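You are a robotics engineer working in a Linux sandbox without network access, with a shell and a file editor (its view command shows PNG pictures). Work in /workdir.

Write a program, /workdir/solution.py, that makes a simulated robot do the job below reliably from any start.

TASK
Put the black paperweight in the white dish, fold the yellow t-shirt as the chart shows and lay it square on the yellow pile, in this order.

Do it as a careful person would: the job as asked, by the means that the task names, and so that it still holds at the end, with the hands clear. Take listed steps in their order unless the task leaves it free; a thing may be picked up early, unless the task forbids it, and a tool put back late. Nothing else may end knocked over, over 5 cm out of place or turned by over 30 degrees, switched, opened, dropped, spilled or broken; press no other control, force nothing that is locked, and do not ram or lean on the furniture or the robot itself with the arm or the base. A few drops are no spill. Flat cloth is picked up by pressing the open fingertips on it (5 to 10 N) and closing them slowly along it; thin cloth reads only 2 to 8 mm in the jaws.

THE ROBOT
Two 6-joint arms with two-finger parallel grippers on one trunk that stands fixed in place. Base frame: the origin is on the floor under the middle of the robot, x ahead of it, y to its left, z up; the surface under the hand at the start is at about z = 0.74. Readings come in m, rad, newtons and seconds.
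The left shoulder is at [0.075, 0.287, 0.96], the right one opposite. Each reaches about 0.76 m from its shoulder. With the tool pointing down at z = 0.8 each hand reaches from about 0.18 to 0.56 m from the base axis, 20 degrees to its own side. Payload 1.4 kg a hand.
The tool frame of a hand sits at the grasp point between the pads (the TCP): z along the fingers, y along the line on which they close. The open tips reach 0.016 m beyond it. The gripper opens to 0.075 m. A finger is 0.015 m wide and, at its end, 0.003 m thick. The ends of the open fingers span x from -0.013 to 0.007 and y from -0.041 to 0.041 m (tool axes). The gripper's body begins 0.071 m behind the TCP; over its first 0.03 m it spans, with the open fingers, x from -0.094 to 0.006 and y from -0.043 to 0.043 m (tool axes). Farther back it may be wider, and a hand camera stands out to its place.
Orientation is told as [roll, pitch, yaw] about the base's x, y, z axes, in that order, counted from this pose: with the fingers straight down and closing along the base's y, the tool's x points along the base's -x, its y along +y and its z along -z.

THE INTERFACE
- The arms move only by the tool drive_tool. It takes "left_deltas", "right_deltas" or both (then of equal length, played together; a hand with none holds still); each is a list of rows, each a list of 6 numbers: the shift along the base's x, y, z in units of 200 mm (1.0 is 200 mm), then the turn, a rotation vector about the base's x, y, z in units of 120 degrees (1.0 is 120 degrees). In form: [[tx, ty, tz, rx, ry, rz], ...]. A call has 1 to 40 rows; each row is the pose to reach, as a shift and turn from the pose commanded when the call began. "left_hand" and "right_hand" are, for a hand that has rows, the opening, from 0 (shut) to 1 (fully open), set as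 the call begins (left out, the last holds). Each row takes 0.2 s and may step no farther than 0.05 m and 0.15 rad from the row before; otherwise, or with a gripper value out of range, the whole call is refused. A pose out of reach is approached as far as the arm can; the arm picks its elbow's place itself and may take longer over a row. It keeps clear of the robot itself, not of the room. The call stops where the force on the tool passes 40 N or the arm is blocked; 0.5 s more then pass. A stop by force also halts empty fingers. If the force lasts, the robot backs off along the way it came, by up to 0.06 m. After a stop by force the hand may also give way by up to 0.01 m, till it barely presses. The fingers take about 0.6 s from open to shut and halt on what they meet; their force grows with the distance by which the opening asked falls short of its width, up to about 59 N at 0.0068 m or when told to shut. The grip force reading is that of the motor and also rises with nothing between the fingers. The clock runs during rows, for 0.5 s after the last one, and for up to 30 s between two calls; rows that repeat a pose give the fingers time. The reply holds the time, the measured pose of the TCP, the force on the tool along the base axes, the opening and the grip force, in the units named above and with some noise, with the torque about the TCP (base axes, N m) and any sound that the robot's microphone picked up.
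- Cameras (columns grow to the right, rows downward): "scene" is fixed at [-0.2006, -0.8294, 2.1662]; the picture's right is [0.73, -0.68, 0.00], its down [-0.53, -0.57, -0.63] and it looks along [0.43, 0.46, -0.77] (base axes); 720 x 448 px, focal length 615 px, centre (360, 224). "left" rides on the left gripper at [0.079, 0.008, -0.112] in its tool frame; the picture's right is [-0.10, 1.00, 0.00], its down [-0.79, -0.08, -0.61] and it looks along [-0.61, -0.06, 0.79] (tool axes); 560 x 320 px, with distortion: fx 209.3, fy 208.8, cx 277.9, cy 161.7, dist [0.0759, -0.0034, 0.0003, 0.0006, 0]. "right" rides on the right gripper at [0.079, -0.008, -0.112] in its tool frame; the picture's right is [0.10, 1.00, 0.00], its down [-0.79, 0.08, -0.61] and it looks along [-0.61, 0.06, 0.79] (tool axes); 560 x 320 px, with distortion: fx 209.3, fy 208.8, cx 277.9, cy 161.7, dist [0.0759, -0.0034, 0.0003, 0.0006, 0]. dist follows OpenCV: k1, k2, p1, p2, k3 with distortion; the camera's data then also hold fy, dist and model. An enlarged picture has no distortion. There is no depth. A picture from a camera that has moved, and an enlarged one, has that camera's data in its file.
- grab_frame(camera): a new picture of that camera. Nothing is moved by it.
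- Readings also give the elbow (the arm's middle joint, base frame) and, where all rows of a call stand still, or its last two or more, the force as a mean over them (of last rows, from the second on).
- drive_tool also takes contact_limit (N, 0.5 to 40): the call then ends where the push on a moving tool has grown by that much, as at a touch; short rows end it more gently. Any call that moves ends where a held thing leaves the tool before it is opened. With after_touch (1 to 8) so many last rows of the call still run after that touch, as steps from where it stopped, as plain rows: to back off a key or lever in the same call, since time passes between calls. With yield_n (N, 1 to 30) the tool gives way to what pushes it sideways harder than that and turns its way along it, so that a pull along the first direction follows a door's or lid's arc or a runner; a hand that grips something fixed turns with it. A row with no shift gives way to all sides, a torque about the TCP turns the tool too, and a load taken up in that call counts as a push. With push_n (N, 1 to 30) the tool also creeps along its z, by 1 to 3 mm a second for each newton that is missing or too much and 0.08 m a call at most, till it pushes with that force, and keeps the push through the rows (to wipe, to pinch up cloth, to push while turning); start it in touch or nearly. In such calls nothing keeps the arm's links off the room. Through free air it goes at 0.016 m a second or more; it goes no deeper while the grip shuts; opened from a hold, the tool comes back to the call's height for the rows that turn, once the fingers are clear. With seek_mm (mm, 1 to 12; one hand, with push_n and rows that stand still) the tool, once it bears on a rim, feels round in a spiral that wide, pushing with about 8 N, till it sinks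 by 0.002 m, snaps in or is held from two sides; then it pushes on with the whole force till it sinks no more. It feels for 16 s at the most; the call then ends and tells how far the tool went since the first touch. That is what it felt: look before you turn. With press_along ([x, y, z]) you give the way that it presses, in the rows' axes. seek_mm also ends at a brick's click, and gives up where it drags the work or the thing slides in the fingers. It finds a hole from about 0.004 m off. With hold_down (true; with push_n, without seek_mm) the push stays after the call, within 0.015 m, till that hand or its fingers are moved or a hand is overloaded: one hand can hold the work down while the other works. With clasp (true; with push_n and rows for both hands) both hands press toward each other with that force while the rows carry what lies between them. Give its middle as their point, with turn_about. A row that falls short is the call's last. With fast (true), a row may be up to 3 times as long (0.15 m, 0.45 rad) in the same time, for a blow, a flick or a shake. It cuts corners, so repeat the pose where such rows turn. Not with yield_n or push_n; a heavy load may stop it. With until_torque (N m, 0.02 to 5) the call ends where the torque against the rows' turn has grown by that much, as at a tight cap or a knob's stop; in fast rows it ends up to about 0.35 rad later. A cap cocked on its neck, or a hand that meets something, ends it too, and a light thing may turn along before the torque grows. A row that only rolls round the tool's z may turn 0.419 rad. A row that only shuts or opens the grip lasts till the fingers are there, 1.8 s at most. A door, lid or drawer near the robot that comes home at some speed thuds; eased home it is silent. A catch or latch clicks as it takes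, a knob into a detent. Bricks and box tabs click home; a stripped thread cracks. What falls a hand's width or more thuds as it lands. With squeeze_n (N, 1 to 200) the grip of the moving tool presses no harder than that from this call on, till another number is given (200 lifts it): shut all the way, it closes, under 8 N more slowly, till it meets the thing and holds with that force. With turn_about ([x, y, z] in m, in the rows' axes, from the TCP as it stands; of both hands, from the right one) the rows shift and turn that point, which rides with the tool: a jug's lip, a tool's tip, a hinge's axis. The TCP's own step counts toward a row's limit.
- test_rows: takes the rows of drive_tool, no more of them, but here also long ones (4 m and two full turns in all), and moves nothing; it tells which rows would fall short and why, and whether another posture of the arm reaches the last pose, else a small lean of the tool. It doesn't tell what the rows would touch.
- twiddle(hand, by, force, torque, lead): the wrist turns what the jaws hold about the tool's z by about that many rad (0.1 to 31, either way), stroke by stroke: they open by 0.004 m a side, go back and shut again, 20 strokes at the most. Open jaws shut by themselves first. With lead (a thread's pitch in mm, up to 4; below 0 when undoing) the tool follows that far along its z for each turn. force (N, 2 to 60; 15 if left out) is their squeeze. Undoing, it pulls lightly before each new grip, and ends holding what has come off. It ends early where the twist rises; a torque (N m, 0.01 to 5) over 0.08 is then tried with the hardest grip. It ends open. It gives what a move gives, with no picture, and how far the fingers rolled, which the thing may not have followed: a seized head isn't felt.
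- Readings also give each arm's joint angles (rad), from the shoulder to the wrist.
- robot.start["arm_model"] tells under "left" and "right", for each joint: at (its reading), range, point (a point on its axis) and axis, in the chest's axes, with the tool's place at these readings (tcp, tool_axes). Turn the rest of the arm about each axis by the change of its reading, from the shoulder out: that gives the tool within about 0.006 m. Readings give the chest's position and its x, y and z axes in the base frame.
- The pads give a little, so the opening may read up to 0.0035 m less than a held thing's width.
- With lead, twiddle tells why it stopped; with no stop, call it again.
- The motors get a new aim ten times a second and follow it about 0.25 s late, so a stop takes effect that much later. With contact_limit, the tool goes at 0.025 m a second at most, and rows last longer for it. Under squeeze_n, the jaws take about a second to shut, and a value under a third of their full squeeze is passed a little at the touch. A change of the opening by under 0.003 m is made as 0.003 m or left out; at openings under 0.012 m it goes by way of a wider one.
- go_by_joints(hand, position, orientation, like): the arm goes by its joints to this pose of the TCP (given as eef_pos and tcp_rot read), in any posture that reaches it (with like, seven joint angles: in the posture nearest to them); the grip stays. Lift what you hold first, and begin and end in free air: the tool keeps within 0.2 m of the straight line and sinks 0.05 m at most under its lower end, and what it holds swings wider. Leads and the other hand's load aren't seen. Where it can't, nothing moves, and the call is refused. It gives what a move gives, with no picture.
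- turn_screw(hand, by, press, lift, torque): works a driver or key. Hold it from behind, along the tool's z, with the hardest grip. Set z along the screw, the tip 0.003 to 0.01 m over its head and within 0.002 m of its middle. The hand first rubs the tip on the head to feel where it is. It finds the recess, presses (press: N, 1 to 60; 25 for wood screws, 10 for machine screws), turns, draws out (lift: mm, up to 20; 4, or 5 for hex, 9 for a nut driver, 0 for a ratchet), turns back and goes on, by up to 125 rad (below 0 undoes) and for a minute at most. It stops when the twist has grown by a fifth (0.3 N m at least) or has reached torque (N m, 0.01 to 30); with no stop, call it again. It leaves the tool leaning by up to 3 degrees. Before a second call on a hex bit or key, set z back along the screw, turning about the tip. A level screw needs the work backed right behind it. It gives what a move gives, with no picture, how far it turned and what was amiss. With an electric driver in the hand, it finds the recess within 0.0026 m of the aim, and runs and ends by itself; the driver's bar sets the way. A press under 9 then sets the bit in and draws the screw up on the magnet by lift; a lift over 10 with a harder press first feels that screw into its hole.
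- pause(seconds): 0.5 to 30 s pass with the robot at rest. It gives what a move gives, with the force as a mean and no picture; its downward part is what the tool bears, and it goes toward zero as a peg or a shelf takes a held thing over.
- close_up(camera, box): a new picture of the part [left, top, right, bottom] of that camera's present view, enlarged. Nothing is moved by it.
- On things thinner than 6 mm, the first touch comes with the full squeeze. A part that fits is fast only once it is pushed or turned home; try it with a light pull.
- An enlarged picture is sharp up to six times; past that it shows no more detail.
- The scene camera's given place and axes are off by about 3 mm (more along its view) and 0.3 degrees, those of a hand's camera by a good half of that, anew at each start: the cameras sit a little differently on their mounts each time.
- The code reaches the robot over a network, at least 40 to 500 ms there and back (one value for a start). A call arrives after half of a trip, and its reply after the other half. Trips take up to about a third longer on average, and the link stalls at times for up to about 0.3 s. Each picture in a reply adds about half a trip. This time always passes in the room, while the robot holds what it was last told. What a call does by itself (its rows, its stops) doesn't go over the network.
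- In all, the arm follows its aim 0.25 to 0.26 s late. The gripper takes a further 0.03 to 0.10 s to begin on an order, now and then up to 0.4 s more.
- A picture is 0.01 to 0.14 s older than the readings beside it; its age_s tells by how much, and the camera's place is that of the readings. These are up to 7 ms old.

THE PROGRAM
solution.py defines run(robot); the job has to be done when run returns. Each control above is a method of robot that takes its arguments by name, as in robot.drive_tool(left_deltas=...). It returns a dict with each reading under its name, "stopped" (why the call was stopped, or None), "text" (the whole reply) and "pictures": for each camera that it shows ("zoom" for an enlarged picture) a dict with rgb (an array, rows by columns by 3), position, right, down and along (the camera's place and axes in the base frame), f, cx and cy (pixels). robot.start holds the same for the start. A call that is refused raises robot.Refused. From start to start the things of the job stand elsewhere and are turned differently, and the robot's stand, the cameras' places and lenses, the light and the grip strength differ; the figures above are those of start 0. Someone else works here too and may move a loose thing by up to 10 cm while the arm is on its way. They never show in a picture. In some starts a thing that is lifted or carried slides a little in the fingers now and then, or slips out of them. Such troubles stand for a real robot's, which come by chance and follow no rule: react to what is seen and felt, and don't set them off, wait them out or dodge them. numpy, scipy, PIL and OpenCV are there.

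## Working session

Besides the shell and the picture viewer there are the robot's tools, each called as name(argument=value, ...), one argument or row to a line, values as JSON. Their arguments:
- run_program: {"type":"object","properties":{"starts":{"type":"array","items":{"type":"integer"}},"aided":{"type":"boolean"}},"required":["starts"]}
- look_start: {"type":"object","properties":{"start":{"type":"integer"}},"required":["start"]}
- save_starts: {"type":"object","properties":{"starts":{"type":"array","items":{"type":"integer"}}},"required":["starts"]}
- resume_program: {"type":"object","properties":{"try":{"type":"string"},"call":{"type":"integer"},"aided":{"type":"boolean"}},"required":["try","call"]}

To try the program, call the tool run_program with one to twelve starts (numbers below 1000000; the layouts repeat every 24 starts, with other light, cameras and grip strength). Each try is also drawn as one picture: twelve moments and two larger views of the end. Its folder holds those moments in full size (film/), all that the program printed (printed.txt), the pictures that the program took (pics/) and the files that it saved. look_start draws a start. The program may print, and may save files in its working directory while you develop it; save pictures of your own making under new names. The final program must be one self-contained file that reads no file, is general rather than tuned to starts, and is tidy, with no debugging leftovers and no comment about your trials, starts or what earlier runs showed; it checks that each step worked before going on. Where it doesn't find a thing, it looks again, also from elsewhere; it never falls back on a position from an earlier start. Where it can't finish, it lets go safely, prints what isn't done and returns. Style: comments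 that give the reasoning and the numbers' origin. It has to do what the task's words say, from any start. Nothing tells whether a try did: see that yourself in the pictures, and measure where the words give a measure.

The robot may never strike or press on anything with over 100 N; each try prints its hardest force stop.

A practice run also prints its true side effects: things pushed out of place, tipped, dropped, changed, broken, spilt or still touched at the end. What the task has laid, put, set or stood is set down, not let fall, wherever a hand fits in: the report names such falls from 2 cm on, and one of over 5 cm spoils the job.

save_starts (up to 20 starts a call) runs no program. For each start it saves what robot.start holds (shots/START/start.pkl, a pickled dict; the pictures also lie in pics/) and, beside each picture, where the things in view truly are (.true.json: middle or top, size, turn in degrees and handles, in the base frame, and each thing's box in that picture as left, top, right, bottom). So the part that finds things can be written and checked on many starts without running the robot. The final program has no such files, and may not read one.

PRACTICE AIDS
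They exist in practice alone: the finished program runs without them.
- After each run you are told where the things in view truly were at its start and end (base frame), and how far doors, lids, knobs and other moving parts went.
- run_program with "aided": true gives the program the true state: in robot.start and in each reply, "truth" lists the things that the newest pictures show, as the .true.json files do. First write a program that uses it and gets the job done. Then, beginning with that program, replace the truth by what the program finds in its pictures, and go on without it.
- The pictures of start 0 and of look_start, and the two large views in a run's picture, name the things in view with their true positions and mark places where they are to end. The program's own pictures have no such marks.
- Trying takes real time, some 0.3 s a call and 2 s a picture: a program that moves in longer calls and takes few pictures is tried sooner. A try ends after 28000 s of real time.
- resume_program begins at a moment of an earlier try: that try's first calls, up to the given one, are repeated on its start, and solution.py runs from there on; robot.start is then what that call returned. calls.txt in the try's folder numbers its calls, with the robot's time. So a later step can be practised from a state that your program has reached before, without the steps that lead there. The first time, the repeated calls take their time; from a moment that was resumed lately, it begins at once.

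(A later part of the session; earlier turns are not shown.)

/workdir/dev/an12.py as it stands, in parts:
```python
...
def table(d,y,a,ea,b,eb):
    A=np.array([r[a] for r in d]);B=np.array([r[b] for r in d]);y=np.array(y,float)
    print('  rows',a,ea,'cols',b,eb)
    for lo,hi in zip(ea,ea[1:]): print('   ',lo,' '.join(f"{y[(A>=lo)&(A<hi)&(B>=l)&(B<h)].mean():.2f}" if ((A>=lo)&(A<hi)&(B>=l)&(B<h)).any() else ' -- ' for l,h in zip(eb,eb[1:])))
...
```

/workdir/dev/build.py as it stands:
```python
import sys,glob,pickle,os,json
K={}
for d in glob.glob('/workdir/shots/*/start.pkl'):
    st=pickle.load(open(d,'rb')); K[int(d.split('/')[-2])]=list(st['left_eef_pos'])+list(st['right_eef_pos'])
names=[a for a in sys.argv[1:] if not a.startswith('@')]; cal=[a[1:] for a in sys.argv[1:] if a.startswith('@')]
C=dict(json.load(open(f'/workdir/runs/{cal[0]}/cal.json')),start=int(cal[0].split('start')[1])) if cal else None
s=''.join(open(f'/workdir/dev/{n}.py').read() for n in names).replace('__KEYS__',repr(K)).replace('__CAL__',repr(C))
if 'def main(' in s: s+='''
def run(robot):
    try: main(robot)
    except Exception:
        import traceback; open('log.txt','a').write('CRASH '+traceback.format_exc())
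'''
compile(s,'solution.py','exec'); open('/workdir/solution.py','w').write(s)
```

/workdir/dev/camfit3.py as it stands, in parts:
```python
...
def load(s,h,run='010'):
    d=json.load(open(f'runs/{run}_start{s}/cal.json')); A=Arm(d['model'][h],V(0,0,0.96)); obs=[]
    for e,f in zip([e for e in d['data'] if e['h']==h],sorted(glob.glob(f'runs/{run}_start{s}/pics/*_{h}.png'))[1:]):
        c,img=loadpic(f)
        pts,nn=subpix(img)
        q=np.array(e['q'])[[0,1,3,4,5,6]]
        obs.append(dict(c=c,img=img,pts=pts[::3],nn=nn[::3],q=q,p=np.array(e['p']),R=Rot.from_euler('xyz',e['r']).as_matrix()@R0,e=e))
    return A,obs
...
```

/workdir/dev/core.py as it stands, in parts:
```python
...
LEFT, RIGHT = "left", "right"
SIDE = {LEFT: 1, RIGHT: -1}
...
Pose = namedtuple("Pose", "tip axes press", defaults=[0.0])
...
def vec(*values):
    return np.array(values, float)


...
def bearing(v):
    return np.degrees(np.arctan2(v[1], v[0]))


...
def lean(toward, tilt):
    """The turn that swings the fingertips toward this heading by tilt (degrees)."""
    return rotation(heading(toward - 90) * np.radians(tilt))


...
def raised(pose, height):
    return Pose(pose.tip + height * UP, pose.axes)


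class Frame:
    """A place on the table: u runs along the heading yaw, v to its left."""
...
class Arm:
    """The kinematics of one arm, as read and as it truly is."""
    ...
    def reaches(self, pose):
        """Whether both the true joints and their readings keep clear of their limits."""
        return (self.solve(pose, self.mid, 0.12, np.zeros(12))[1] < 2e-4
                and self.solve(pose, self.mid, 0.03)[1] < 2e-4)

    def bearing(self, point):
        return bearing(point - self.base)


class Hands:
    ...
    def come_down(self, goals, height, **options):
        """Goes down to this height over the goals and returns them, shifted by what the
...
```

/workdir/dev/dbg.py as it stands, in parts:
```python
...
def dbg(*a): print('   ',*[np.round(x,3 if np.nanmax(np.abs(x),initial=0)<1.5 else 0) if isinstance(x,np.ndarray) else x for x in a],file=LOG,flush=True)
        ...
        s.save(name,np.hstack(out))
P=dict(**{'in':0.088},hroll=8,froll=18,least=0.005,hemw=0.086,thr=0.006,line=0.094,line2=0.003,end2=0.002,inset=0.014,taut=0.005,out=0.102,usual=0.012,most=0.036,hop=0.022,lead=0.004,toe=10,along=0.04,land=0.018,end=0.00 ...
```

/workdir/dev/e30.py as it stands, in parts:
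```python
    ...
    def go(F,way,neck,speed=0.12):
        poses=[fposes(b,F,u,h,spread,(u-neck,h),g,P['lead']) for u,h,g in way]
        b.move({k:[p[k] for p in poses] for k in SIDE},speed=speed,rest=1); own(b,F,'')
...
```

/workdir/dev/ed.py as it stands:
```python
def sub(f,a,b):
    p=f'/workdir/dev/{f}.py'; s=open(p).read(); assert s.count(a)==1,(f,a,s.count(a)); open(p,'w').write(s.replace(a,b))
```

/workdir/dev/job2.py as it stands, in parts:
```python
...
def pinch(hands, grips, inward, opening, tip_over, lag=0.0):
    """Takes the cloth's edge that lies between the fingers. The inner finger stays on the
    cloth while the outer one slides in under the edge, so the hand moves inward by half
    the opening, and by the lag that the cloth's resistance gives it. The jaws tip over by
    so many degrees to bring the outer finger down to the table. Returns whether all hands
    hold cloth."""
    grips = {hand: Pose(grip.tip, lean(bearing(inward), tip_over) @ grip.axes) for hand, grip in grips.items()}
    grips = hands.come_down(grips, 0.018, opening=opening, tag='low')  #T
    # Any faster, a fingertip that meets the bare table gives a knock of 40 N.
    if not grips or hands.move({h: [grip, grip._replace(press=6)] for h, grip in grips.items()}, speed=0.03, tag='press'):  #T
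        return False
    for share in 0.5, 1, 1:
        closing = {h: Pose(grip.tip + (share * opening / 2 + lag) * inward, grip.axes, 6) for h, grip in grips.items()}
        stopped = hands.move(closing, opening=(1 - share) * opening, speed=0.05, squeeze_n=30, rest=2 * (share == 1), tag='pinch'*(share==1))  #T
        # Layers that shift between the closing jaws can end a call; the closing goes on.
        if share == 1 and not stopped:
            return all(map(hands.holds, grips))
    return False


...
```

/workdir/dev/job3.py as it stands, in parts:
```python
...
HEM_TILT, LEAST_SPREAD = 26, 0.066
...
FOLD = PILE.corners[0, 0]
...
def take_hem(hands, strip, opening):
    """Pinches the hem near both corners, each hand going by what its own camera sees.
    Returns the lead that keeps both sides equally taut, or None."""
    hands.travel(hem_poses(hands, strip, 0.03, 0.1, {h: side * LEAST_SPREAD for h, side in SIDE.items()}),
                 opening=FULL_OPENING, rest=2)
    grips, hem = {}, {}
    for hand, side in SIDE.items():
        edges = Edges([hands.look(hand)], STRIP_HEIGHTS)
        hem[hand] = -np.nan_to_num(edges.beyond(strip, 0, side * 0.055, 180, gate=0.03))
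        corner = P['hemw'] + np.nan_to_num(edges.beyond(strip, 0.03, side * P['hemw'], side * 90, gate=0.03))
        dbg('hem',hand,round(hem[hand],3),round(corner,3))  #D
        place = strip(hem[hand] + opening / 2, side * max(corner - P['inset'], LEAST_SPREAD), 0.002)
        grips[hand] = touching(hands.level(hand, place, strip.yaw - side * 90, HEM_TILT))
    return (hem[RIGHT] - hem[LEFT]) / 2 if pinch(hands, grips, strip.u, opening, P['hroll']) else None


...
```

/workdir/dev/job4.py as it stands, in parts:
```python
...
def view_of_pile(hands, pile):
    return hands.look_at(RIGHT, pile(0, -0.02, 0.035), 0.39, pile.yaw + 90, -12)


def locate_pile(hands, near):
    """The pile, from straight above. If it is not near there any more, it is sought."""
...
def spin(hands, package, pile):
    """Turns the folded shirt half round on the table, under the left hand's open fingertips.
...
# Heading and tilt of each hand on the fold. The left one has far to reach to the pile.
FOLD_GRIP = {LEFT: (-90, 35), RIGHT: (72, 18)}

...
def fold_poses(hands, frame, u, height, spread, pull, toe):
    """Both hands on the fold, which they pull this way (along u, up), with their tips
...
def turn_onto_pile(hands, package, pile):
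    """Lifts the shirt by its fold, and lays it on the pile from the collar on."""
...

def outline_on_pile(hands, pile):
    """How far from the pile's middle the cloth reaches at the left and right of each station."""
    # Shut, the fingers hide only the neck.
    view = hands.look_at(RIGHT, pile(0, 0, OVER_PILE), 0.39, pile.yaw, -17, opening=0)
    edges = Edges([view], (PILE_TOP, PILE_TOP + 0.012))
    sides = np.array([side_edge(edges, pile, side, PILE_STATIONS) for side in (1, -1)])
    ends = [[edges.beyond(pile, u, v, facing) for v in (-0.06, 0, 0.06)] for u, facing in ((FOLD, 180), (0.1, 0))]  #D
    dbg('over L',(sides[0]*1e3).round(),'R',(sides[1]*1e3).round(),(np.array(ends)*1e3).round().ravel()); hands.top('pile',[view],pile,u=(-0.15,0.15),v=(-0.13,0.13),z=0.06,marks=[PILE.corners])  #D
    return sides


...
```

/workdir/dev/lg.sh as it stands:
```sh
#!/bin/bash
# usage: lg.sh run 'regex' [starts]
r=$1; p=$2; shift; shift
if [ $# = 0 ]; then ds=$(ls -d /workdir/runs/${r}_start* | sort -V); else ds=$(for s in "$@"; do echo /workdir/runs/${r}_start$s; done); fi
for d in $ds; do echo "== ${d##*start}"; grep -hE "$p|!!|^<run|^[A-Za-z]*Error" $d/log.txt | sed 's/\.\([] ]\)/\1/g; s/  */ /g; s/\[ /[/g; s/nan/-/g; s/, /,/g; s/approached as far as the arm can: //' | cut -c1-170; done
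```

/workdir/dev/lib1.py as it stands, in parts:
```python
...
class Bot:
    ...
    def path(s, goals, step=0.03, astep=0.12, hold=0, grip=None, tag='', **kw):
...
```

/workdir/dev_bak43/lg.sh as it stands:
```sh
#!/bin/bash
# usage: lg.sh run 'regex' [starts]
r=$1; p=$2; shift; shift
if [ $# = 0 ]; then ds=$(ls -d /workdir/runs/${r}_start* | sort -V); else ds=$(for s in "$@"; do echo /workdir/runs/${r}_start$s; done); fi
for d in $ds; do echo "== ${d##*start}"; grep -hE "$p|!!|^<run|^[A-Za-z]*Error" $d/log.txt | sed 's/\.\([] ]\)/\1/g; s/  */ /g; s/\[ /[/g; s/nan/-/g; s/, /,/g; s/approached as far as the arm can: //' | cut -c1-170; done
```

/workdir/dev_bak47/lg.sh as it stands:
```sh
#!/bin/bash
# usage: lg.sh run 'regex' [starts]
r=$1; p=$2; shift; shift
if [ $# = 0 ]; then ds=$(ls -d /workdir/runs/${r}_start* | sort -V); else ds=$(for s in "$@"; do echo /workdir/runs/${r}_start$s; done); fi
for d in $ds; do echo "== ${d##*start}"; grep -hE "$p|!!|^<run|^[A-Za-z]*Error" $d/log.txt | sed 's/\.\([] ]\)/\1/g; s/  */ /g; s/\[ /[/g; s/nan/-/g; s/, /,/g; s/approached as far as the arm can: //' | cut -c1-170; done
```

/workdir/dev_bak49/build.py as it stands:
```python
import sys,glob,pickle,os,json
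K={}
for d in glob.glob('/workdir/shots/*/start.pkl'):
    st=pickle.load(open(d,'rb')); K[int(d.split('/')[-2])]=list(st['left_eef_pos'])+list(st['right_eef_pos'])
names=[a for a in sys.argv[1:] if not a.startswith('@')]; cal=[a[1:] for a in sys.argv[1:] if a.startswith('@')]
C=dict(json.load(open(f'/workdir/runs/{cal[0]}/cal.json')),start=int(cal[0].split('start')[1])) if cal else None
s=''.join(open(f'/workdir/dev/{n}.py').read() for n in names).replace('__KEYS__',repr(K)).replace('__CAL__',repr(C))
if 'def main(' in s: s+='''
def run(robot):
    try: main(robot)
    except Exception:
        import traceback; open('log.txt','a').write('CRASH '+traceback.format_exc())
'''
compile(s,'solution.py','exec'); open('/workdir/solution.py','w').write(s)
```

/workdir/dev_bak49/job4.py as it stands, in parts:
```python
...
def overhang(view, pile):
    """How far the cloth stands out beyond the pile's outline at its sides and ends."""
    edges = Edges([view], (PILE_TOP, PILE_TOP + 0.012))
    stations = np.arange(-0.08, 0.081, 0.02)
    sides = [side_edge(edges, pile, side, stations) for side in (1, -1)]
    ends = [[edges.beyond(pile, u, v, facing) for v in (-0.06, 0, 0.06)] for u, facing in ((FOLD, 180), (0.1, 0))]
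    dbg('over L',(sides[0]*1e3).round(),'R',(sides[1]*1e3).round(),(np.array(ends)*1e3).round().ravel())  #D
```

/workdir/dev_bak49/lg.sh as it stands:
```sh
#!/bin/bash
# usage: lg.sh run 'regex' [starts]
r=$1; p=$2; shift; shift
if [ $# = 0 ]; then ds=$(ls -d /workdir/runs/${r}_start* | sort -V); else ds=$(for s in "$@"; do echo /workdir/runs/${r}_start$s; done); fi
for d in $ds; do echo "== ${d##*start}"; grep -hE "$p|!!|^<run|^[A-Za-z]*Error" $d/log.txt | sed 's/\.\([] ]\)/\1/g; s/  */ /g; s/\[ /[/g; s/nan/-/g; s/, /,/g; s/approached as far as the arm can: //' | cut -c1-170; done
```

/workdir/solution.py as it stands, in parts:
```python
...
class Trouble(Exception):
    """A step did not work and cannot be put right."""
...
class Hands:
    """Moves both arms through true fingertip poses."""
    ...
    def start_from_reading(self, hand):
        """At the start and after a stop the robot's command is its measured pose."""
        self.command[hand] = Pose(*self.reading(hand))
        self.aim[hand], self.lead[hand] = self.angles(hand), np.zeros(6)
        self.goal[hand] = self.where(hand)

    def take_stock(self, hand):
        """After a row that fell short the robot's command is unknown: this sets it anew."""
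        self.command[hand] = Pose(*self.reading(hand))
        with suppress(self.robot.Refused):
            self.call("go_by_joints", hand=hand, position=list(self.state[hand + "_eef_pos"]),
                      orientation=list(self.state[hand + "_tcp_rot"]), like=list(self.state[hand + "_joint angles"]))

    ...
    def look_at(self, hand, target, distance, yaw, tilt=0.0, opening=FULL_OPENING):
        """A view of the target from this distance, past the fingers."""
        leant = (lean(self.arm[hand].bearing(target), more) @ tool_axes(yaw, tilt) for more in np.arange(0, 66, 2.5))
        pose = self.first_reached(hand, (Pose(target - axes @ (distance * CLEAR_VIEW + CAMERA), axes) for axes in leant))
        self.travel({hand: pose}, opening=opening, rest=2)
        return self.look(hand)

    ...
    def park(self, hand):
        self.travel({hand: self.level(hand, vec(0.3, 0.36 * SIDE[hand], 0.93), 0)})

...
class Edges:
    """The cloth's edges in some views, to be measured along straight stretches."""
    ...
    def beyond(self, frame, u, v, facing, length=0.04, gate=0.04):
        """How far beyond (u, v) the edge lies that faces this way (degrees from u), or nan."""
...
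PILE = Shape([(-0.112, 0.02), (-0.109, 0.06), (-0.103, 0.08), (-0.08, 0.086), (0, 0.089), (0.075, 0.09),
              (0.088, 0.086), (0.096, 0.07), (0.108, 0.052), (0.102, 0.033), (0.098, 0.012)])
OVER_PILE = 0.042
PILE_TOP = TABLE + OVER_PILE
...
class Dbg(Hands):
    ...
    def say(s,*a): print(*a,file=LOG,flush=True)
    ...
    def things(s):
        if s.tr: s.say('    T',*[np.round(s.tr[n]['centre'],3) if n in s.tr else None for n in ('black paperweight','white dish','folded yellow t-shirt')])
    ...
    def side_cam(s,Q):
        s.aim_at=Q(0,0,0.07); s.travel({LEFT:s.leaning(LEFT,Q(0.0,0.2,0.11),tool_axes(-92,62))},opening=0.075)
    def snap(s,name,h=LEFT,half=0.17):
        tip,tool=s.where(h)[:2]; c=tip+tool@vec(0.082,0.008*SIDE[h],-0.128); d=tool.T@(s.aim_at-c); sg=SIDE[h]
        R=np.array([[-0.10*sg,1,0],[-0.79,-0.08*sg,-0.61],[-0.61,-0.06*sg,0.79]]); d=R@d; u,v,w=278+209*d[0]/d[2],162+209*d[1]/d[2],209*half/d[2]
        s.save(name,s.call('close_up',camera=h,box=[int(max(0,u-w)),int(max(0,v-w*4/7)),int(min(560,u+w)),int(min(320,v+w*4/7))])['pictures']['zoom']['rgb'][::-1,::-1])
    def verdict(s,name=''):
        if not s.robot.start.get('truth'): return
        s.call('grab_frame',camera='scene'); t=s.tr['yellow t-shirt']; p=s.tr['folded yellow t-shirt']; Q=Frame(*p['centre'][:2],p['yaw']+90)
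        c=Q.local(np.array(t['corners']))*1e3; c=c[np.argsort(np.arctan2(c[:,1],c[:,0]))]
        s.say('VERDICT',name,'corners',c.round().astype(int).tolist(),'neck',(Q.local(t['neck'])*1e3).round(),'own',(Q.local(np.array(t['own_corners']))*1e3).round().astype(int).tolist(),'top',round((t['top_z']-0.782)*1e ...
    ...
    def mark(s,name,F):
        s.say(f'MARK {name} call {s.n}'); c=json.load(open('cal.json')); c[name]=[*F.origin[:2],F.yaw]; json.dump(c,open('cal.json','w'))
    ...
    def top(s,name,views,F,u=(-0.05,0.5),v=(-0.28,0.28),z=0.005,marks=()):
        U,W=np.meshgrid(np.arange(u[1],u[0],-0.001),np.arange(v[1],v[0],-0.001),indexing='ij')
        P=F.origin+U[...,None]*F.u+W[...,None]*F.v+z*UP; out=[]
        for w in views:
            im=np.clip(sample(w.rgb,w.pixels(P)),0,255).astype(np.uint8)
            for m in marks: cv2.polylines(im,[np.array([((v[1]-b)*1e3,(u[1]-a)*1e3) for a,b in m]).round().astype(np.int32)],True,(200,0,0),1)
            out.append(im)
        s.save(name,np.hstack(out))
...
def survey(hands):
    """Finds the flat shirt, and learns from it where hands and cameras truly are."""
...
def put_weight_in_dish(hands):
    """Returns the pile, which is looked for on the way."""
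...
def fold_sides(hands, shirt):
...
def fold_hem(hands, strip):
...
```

```bash
cd /workdir; dev/lg.sh 052 'MARK (strip|pack)|\] (low|press|pinch) ' | awk '/==/{p=0;print} /MARK strip/{p=1;next} /MARK pack/{p=0} p' | sed 's/t=[0-9]* w=[0-9]* //'
```

```text
== 24
[91] low l [0.281 0.187 0.769] e=[-6 3 -4] 2d F=[1 0 2] o=39.8 | r [0.285 0.05 0.771] e=[-2 -4 -3] 1d F=[0 0 2] o=40.1
[93] press l [0.287 0.184 0.743] e=[-6 3 -2] 2d F=[-2 1 12] o=32.0 | r [0.288 0.056 0.746] e=[-1 -2 1] 0d F=[0 0 12] o=32.0
[95] pinch l [0.308 0.18 0.745] e=[0 -1 -1] 0d F=[-3 2 9] o=4.8 | r [0.302 0.061 0.747] e=[-3 3 2] 1d F=[-3 -2 10] o=4.8
== 25
 !![114] right hand out of reach,row 4 (row 4: the arm would meet the robot's body; short by 0.006 m and 0.0 rad)
[117] low l [0.246 0.2 0.769] e=[-6 6 -4] 2d F=[0 -2 2] o=31.4 | r [0.244 0.06 0.77 ] e=[-3 -6 -4] 1d F=[1 -1 1] o=33.0
[119] press l [0.257 0.193 0.745] e=[-2 4 0] 1d F=[-2 2 16] o=31.4 | r [0.247 0.069 0.749] e=[-3 -3 4] 1d F=[-2 -2 13] o=33.0
[121] pinch l [0.271 0.189 0.745] e=[-4 0 -1] 1d F=[-4 0 12] o=4.5 | r [0.263 0.077 0.75 ] e=[-3 5 5] 1d F=[-3 -3 11] o=4.5
== 26
[94] low l [0.265 0.226 0.769] e=[-7 3 -5] 2d F=[0 0 2] o=33.1 | r [0.265 0.1 0.772] e=[-2 -1 -2] 1d F=[1 0 1] o=32.7
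[96] press l [0.273 0.224 0.744] e=[-6 3 -2] 2d F=[-2 2 17] o=30.0 | r [0.268 0.101 0.749] e=[-2 -1 4] 1d F=[-1 -1 13] o=32.7
[98] pinch l [0.291 0.221 0.745] e=[-4 2 -1] 1d F=[-4 -1 14] o=4.6 | r [0.282 0.106 0.75 ] e=[-4 5 4] 1d F=[-3 -3 10] o=3.8
== 27
[97] low l [0.252 0.221 0.77 ] e=[-6 2 -4] 1d F=[0 1 1] o=32.0 | r [0.256 0.093 0.771] e=[0 -3 -2] 0d F=[0 0 1] o=32.0
[99] press l [0.258 0.22 0.745] e=[-5 3 -1] 1d F=[-1 2 18] o=32.0 | r [0.257 0.095 0.746] e=[0 -3 1] 1d F=[1 -2 9] o=32.0
[101] pinch l [0.277 0.216 0.746] e=[-3 -1 0] 1d F=[-3 -1 13] o=4.8 | r [0.268 0.098 0.747] e=[-5 0 2] 1d F=[-3 -3 9] o=4.8
== 28
[87] low l [0.248 0.142 0.769] e=[-5 4 -4] 1d F=[0 0 1] o=32.0 | r [0.253 0.013 0.769] e=[-2 -4 -4] 1d F=[1 0 2] o=31.8
[89] press l [0.258 0.134 0.747] e=[0 1 1] 0d F=[-1 2 19] o=31.8 | r [0.258 0.02 0.747] e=[1 -2 2] 1d F=[0 -2 12] o=31.8
[91] pinch l [0.276 0.128 0.748] e=[2 -5 3] 1d F=[-4 1 14] o=5.6 | r [0.271 0.025 0.748] e=[-2 4 2] 0d F=[-3 -3 11] o=5.2
== 29
[107] low l [0.309 0.211 0.77 ] e=[0 2 -4] 1d F=[0 0 2] o=38.0 | r [0.293 0.068 0.77 ] e=[-2 -3 -4] 1d F=[0 0 1] o=34.7
[109] press l [0.311 0.21 0.746] e=[2 5 0] 1d F=[-1 3 17] o=31.8 | r [0.295 0.07 0.746] e=[-2 -4 1] 1d F=[0 0 14] o=31.5
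[111] pinch l [0.328 0.207 0.746] e=[3 0 0] 1d F=[-3 1 12] o=4.8 | r [0.307 0.076 0.746] e=[-6 1 1] 1d F=[-3 -3 10] o=3.2
== 30
[93] low l [0.249 0.205 0.771] e=[-5 1 -2] 1d F=[0 1 2] o=31.9 | r [0.251 0.077 0.771] e=[0 -3 -3] 1d F=[0 0 1] o=31.9
[95] press l [0.254 0.206 0.747] e=[-6 3 1] 2d F=[-3 2 27] o=31.9 | r [0.253 0.082 0.747] e=[1 -1 2] 0d F=[0 -1 10] o=31.9
 !![96] STOP stopped in row 1 (left hand): the held thing left the tool; the commanded pose is now the measured one
 !![96] stopped in row 1 (left hand): the held thing left the tool; the commanded pose is now the measured one
[97] pinch l [0.278 0.2 0.747] e=[2 -2 2] 0d F=[-4 1 19] o=5.0 | r [0.263 0.085 0.748] e=[-5 3 2] 1d F=[-2 -2 11] o=5.0
== 31
[85] low l [0.257 0.069 0.77 ] e=[-3 3 -4] 1d F=[0 1 1] o=32.1 | r [0.261 -0.059 0.77 ] e=[-1 -3 -4] 1d F=[1 1 1] o=31.9
[87] press l [0.261 0.065 0.741] e=[-1 3 -4] 1d F=[1 1 11] o=31.9 | r [0.262 -0.057 0.747] e=[-1 -4 2] 1d F=[-2 -2 16] o=31.9
 !![88] STOP stopped in row 1 (right hand): the held thing left the tool; the commanded pose is now the measured one
 !![88] stopped in row 1 (right hand): the held thing left the tool; the commanded pose is now the measured one
[89] pinch l [0.275 0.062 0.744] e=[-3 -1 -1] 1d F=[-3 1 8] o=4.8 | r [0.277 -0.048 0.749] e=[-2 4 3] 1d F=[-4 -2 14] o=4.2
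== 32
[87] low l [0.284 0.185 0.771] e=[-5 2 -3] 1d F=[1 1 1] o=33.1 | r [0.277 0.057 0.771] e=[-1 -2 -3] 1d F=[2 -1 1] o=33.1
[89] press l [0.288 0.185 0.747] e=[-6 3 1] 2d F=[-1 3 20] o=31.9 | r [0.28 0.062 0.747] e=[1 0 2] 0d F=[0 -1 11] o=32.7
[91] pinch l [0.307 0.179 0.746] e=[-3 -2 1] 1d F=[-4 1 13] o=4.9 | r [0.292 0.065 0.748] e=[-3 4 2] 1d F=[-3 -2 10] o=4.6
== 33
[85] low l [0.26 0.205 0.77 ] e=[-5 3 -4] 1d F=[0 0 1] o=32.0 | r [0.257 0.076 0.77 ] e=[-1 -3 -3] 1d F=[0 0 1] o=32.0
 !![87] STOP stopped in row 6 (left hand): the force on the tool passed its limit at 40 N (the readings are from after the stop); the commanded pose is now the measured o
[87] press l [0.267 0.202 0.747] e=[0 0 0] 0d F=[-2 1 6] o=32.0 | r [0.26 0.081 0.75 ] e=[0 0 0] 0d F=[-1 -1 2] o=32.0
 !![97] right hand out of reach,row 4 (row 4: the arm would meet the robot's body; short by 0.008 m and 0.0 rad)
[100] low l [0.246 0.205 0.77 ] e=[-7 3 -4] 2d F=[1 1 0] o=32.0 | r [0.243 0.073 0.769] e=[-2 -6 -4] 2d F=[0 -1 1] o=32.0
[102] press l [0.256 0.201 0.747] e=[-4 2 1] 2d F=[-2 3 22] o=32.0 | r [0.246 0.086 0.749] e=[-1 0 3] 0d F=[0 -1 12] o=32.0
[104] pinch l [0.274 0.196 0.747] e=[-2 -3 1] 1d F=[-4 0 12] o=4.7 | r [0.261 0.091 0.749] e=[-2 5 4] 1d F=[-3 -3 10] o=3.9
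== 34
[89] low l [0.254 0.148 0.77 ] e=[-6 6 -3] 2d F=[0 0 1] o=33.9 | r [0.26 0.019 0.771] e=[-3 -5 -3] 1d F=[0 2 1] o=32.6
[91] press l [0.266 0.141 0.746] e=[-1 4 1] 1d F=[0 2 15] o=30.8 | r [0.265 0.029 0.748] e=[-2 -1 2] 0d F=[0 -2 11] o=31.5
[93] pinch l [0.282 0.136 0.747] e=[-1 -2 1] 1d F=[-4 1 12] o=5.1 | r [0.277 0.033 0.747] e=[-5 3 2] 1d F=[-3 -2 9] o=4.0
== 35
[93] low l [0.253 0.202 0.769] e=[-7 3 -5] 2d F=[1 1 0] o=32.8 | r [0.257 0.062 0.771] e=[-1 -4 -3] 1d F=[0 -1 1] o=33.1
[95] press l [0.267 0.198 0.747] e=[-2 3 1] 1d F=[-3 1 18] o=30.8 | r [0.261 0.068 0.748] e=[2 -2 3] 1d F=[0 -2 13] o=32.4
[97] pinch l [0.282 0.194 0.746] e=[-2 -2 0] 1d F=[-4 0 14] o=3.9 | r [0.27 0.072 0.748] e=[-4 2 2] 1d F=[-4 -2 9] o=5.5
```

```bash
cd /workdir; cp -r dev dev_bak52; cat dev/ed.py; python3 - <<'E'
import sys; sys.path.insert(0,'dev')
from ed import sub
sub('dev/job2.py','''    grips = {hand: Pose(grip.tip, lean(bearing(inward), tip_over) @ grip.axes) for hand, grip in grips.items()}
    grips = hands.come_down(grips, 0.018, opening=opening, tag='low')  #T
''','''    def tipped(hand, grip):
        poses = (Pose(grip.tip, lean(bearing(inward), angle) @ grip.axes) for angle in np.linspace(tip_over, 0, 10))
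        return next((pose for pose in poses if hands.arm[hand].reaches(raised(pose, 0.03))), grip)

    grips = hands.come_down({h: tipped(h, grip) for h, grip in grips.items()}, 0.018, opening=opening, tag='low')  #T
''')
sub('dev/job2.py','''    so many degrees to bring the outer finger down to the table. Returns whether all hands
    hold cloth."""''','''    so many degrees, as far as the wrist allows, to bring the outer finger down to the
    table. Returns whether all hands hold cloth."""''')
sub('dev/job3.py',"side * max(corner - P['inset'], LEAST_SPREAD), 0.002)","side * max(corner - P['inset'], LEAST_SPREAD), 0.004)")
sub('dev/job4.py',"RIGHT: (72, 18)}","RIGHT: (72, 25)}")
sub('dev/dbg.py',"top=0.045,tc=0.016","top=0.056,tc=0.012")
E
cat > /tmp/lay.py <<'E'
import sys,glob,json; sys.path.insert(0,'/workdir/dev')
import numpy as np
src=''.join(open(f'/workdir/dev/{n}.py').read() for n in 'core see job1 job2 job3 job4'.split())
exec(src); exec([l for l in open('/workdir/dev/dbg.py') if l.startswith('P=')][0])
class H: pass
for d in sorted(glob.glob('/workdir/runs/052_start*')):
    c=json.load(open(d+'/cal.json')); h=H(); h.arm={k:Arm(k,c['model'][k],vec(0,0,0.96)) for k in SIDE}
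    for k in SIDE: h.arm[k].error=np.array(c['error'][k])
    pile=Frame(*c['pile']); sp={LEFT:0.067,RIGHT:-0.063}; out=[]
    pk=Frame(*c['spun']); edge=Frame(*pk(FOLD,0)[:2],pk.yaw%360-180)
    for tilt in 18,25:
        FOLD_GRIP[RIGHT]=(72,tilt); o=[]
        W=[(edge,-0.1,w) for w in [(-0.05,0.06,0.5),(-0.09,0.15,1),(-0.1,0.257,1)]]+[(pile,0.13,(0.13,0.257,1))]+[(pile,0.13,(u,0.042+z,t)) for (u,z),t in zip(P['lay'],(1,1,1,0.7,0.3,0))]+[(pile,0.13,(-0.103,0.07,0))]
        for F,n,(u,z,t) in W:
            try:
                p=fold_poses(h,F,u,z,sp,(u-n,z),t*10); a=p[LEFT].axes[:,2]; o.append(int(round(np.degrees(np.arctan2(a@F.u,-a[2])))))
            except OutOfReach: o.append('X')
        out.append(o)
    print(d[-2:],np.round(c['pile'],2),*out)
E
python3 /tmp/lay.py
```

```text
def sub(f,a,b):
    p=f'/workdir/dev/{f}.py'; s=open(p).read(); assert s.count(a)==1,(f,a,s.count(a)); open(p,'w').write(s.replace(a,b))
24 [ 0.41 -0.26 -2.06] [0, 0, 0, 45, 43, 30, 13, 0, 0, 0, 0] [0, 0, 0, 45, 43, 30, 13, 0, 0, 0, 0]
25 [ 0.32 -0.26  0.73] [0, 0, 0, 20, 15, 3, 0, 0, 0, -5, -15] [0, 0, 0, 20, 15, 3, 0, 0, 0, -5, -15]
26 [ 0.31 -0.28  4.25] [0, 0, 0, 23, 18, 5, 0, 0, 0, -10, -20] [0, 0, 0, 23, 18, 5, 0, 0, 0, -10, -20]
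27 [ 0.36 -0.29 -3.34] [0, 0, 0, 40, 38, 25, 8, 0, 0, 0, 0] [0, 0, 0, 40, 38, 25, 8, 0, 0, 0, 0]
28 [ 0.35 -0.3   1.92] [0, 0, 0, 40, 38, 25, 5, 0, 0, 0, 0] [0, 0, 0, 40, 38, 25, 5, 0, 0, 0, 0]
29 [ 0.4  -0.26  9.26] [0, 0, 0, 35, 32, 20, 2, 0, 0, 0, 0] [0, 0, 0, 35, 32, 20, 2, 0, 0, 0, 0]
30 [ 0.36 -0.27 -0.97] [0, 0, 0, 35, 30, 18, 0, 0, 0, 0, 0] [0, 0, 0, 35, 30, 18, 0, 0, 0, 0, 0]
31 [ 0.32 -0.3   0.16] [0, 0, 0, 33, 30, 18, 0, 0, 0, -4, -14] [0, 0, 0, 33, 30, 18, 0, 0, 0, -4, -14]
32 [ 0.41 -0.29  6.11] [0, 0, 0, 48, 45, 32, 15, 0, 0, 0, 0] [0, 0, 0, 48, 45, 32, 15, 0, 0, 0, 0]
33 [ 0.35 -0.32 -2.63] [0, 0, 0, 50, 48, 35, 18, 3, 0, 0, 0] [0, 0, 0, 50, 48, 35, 18, 3, 0, 0, 0]
34 [ 0.37 -0.29  1.87] [0, 0, 0, 48, 45, 32, 15, 0, 0, 0, 0] [0, 0, 0, 48, 45, 32, 15, 0, 0, 0, 0]
35 [ 0.31 -0.29  1.06] [0, 0, 0, 33, 30, 18, 0, 0, 0, -7, -17] [0, 0, 0, 33, 30, 18, 0, 0, 0, -7, -17]Traceback (most recent call last):
  File "<stdin>", line 3, in <module>
  File "/workdir/dev/ed.py", line 2, in sub
    p=f'/workdir/dev/{f}.py'; s=open(p).read(); assert s.count(a)==1,(f,a,s.count(a)); open(p,'w').write(s.replace(a,b))
                                ~~~~^^^
FileNotFoundError: [Errno 2] No such file or directory: '/workdir/dev/dev/job2.py.py'
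```

```bash
cd /workdir; python3 - <<'E'
import sys; sys.path.insert(0,'dev')
from ed import sub
sub('job2','''    grips = {hand: Pose(grip.tip, lean(bearing(inward), tip_over) @ grip.axes) for hand, grip in grips.items()}
    grips = hands.come_down(grips, 0.018, opening=opening, tag='low')  #T
''','''    def tipped(hand, grip):
        poses = (Pose(grip.tip, lean(bearing(inward), angle) @ grip.axes) for angle in np.linspace(tip_over, 0, 10))
        return next((pose for pose in poses if hands.arm[hand].reaches(raised(pose, 0.03))), grip)

    grips = hands.come_down({h: tipped(h, grip) for h, grip in grips.items()}, 0.018, opening=opening, tag='low')  #T
''')
sub('job2','''    so many degrees to bring the outer finger down to the table. Returns whether all hands
    hold cloth."""''','''    so many degrees, as far as the wrist allows, to bring the outer finger down to the
    table. Returns whether all hands hold cloth."""''')
sub('job3',"side * max(corner - P['inset'], LEAST_SPREAD), 0.002)","side * max(corner - P['inset'], LEAST_SPREAD), 0.004)")
sub('job4',"RIGHT: (72, 18)}","RIGHT: (72, 25)}")
sub('dbg',"top=0.045,tc=0.016","top=0.056,tc=0.012")
sub('job2',"    def tipped(hand, grip):\n","    def tipped(hand, grip):\n")
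sub('job2',"    # Any faster, a fingertip","    if grips: dbg('roll',[round(float(np.degrees(np.arcsin(g.axes[2,1]))),1) for g in grips.values()])  #D\n    # Any faster, a fingertip")
E
dev/lg.sh 052 'over L' | paste - - | cut -c1-200 | grep over; dev/lg.sh 051 'over L' | grep -B1 over; cat runs/052_start29/printed.txt | head -30
```

```text
== 24	 over L [95 91 92 93 92] R [86 90 91 94 93] [- - - 2 -7 -0]
 over L [91 90 88 85 81] R [86 89 93 99 100] [- - 0 -2 -6 -1]	== 26
 !![75] right hand out of reach,row 17 (row 17: the arm would meet the other arm; short by 0.015 m and 0.07 rad)	 over L [88 84 84 85 84] R [89 89 92 97 97] [- - - -13 -10 -12]
== 27	 over L [95 93 91 92 88] R [88 89 93 96 94] [- - - -0 -4 -2]
== 28	 over L [89 91 93 95 96] R [80 83 88 94 94] [- - - 6 2 7]
 over L [90 92 96 101 100] R [90 93 98 100 81] [- - -2 9 2 -10]	== 30
 over L [91 91 89 89 91] R [88 89 92 97 96] [- - - 3 7 11]	== 31
 over L [86 90 92 96 98] R [88 88 88 88 87] [- - - 7 -1 3]	== 32
 over L [89 89 95 98 99] R [81 81 83 87 89] [- - - 0 -5 1]	== 33
 over L [95 101 105 112 111] R [83 87 93 102 65] [- - - 14 13 -5]	== 34
 over L [85 89 90 93 96] R [82 85 87 93 94] [- - - 2 -9 1]	== 35
 over L [88 88 92 95 95] R [92 93 95 96 92] [- - - 1 -6 -0]	
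== 0
 over L [94 89 97 99 80] R [84 85 88 91 88] [- - - -8 -14 -8]
--
== 3
 over L [93 94 101 109 101] R [87 94 102 109 70] [- - - -21 10 -6]
== 4
 over L [93 91 88 86 83] R [80 87 91 95 -] [- - - -13 -13 0]
== 5
 over L [89 93 95 97 -] R [86 89 91 94 91] [- - - -18 -25 -18]
== 6
 over L [95 98 101 102 97] R [82 86 86 84 82] [- - - -15 -19 -13]
== 7
 over L [88 90 93 100 101] R [83 84 86 90 91] [- - - 4 -7 -1]
== 10
 over L [90 87 85 86 86] R [84 90 98 107 107] [- - - -8 -1 10]
== 11
 over L [85 84 84 84 82] R [90 93 99 107 109] [- - - -4 -7 -1]
```

```bash
cd /workdir; cat > dev/job5.py <<'E'


# ---------------------------------------------------------------------------- the job

def withdraw(hands):
    """Sets down whatever is still held and takes both hands clear, as far as they will go."""
    for hand in SIDE:
        hands.take_stock(hand)
        hands.start_from_reading(hand)
    for step in hands.set_down, lambda: hands.park(RIGHT), lambda: hands.park(LEFT):
        with suppress(Trouble, hands.robot.Refused):
            step()


def run(robot):
    hands = Hands(robot)
    hands = Dbg(robot)  #D
    to_do = ["paperweight into the dish", "sides and sleeves in", "hem up to the collar", "shirt square on the pile"]
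    try:
        shirt = survey(hands)
        pile = put_weight_in_dish(hands)
        hands.things(); hands.mark('pile',pile); hands.mark('shirt',shirt)  #D
        del to_do[0]
        shirt = fold_sides(hands, shirt)
        hands.mark('sides',shirt)  #D
        del to_do[0]
        package = fold_hem(hands, shirt)
        hands.mark('pack',package)  #D
        del to_do[0]
        lay_on_pile(hands, package, pile)
        print("The paperweight is in the dish, and the shirt lies folded on the pile.")
    except (Trouble, robot.Refused) as trouble:
        import traceback; hands.say('CRASH',traceback.format_exc())  #D
        print(f"Stopped: {trouble}. Not done: {'; '.join(to_do)}.")
    withdraw(hands)
E
python3 - <<'E'
import sys; sys.path.insert(0,'dev')
from ed import sub
s=open('dev/job4.py').read()
i=s.index('def outline_on_pile')
s=s[:i]+'''def overhang(hands, pile):
    """How far the cloth reaches past the pile's outline, at the worst place that is seen."""
    # Shut, the fingers hide only the neck. The fold is out of that view.
    views = [hands.look_at(RIGHT, pile(0, 0, OVER_PILE), 0.39, pile.yaw, -17, opening=0), view_of_pile(hands, pile)]
    sides, ends = (Edges([view], (PILE_TOP, PILE_TOP + 0.012)) for view in views)
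    past = [sides.beyond(pile, u, side * 0.09, side * 90, gate=0.07) for u in np.arange(-0.08, 0.081, 0.04) for side in (1, -1)]
    past += [ends.beyond(pile, u, v, facing) for u, facing in ((FOLD, 180), (0.106, 0)) for v in (-0.05, 0, 0.05)]
    dbg('over',(np.array(past[:10:2])*1e3).round(),(np.array(past[1:10:2])*1e3).round(),(np.array(past[10:])*1e3).round()); hands.top('pile',views[:1],pile,u=(-0.15,0.15),v=(-0.13,0.13),z=0.06,marks=[PILE.corners]); hands.top('pile2',views[1:],pile,u=(-0.15,0.15),v=(-0.13,0.13),z=0.06,marks=[PILE.corners])  #D
    if np.isfinite(past).sum() < 6:
        raise Trouble("the shirt was not seen on the pile")
    return np.nanmax(past)


def lay_on_pile(hands, package, pile):
    package = spin(hands, package, pile)
    hands.park(LEFT)
    pile = locate_pile(hands, pile)
    hands.mark('pile',pile); hands.mark('spun',package)  #D
    turn_onto_pile(hands, package, pile)
    hands.verdict('laid'); hands.side_cam(pile); hands.mark('laid',pile); hands.snap('laid',half=0.15)  #D
    hands.park(LEFT)
    past = overhang(hands, pile)
    # The chart allows 0.017 m, and the measure errs by up to 0.003 m.
    if past > 0.02:
        raise Trouble(f"the shirt reaches {past:.3f} m past the pile's edge")
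'''
open('dev/job4.py','w').write(s)
E
python3 dev/build.py core see dbg job1 job2 job3 job4 job5; grep -n "def main\|def run" solution.py
```

```text
1440:def run(robot):
```

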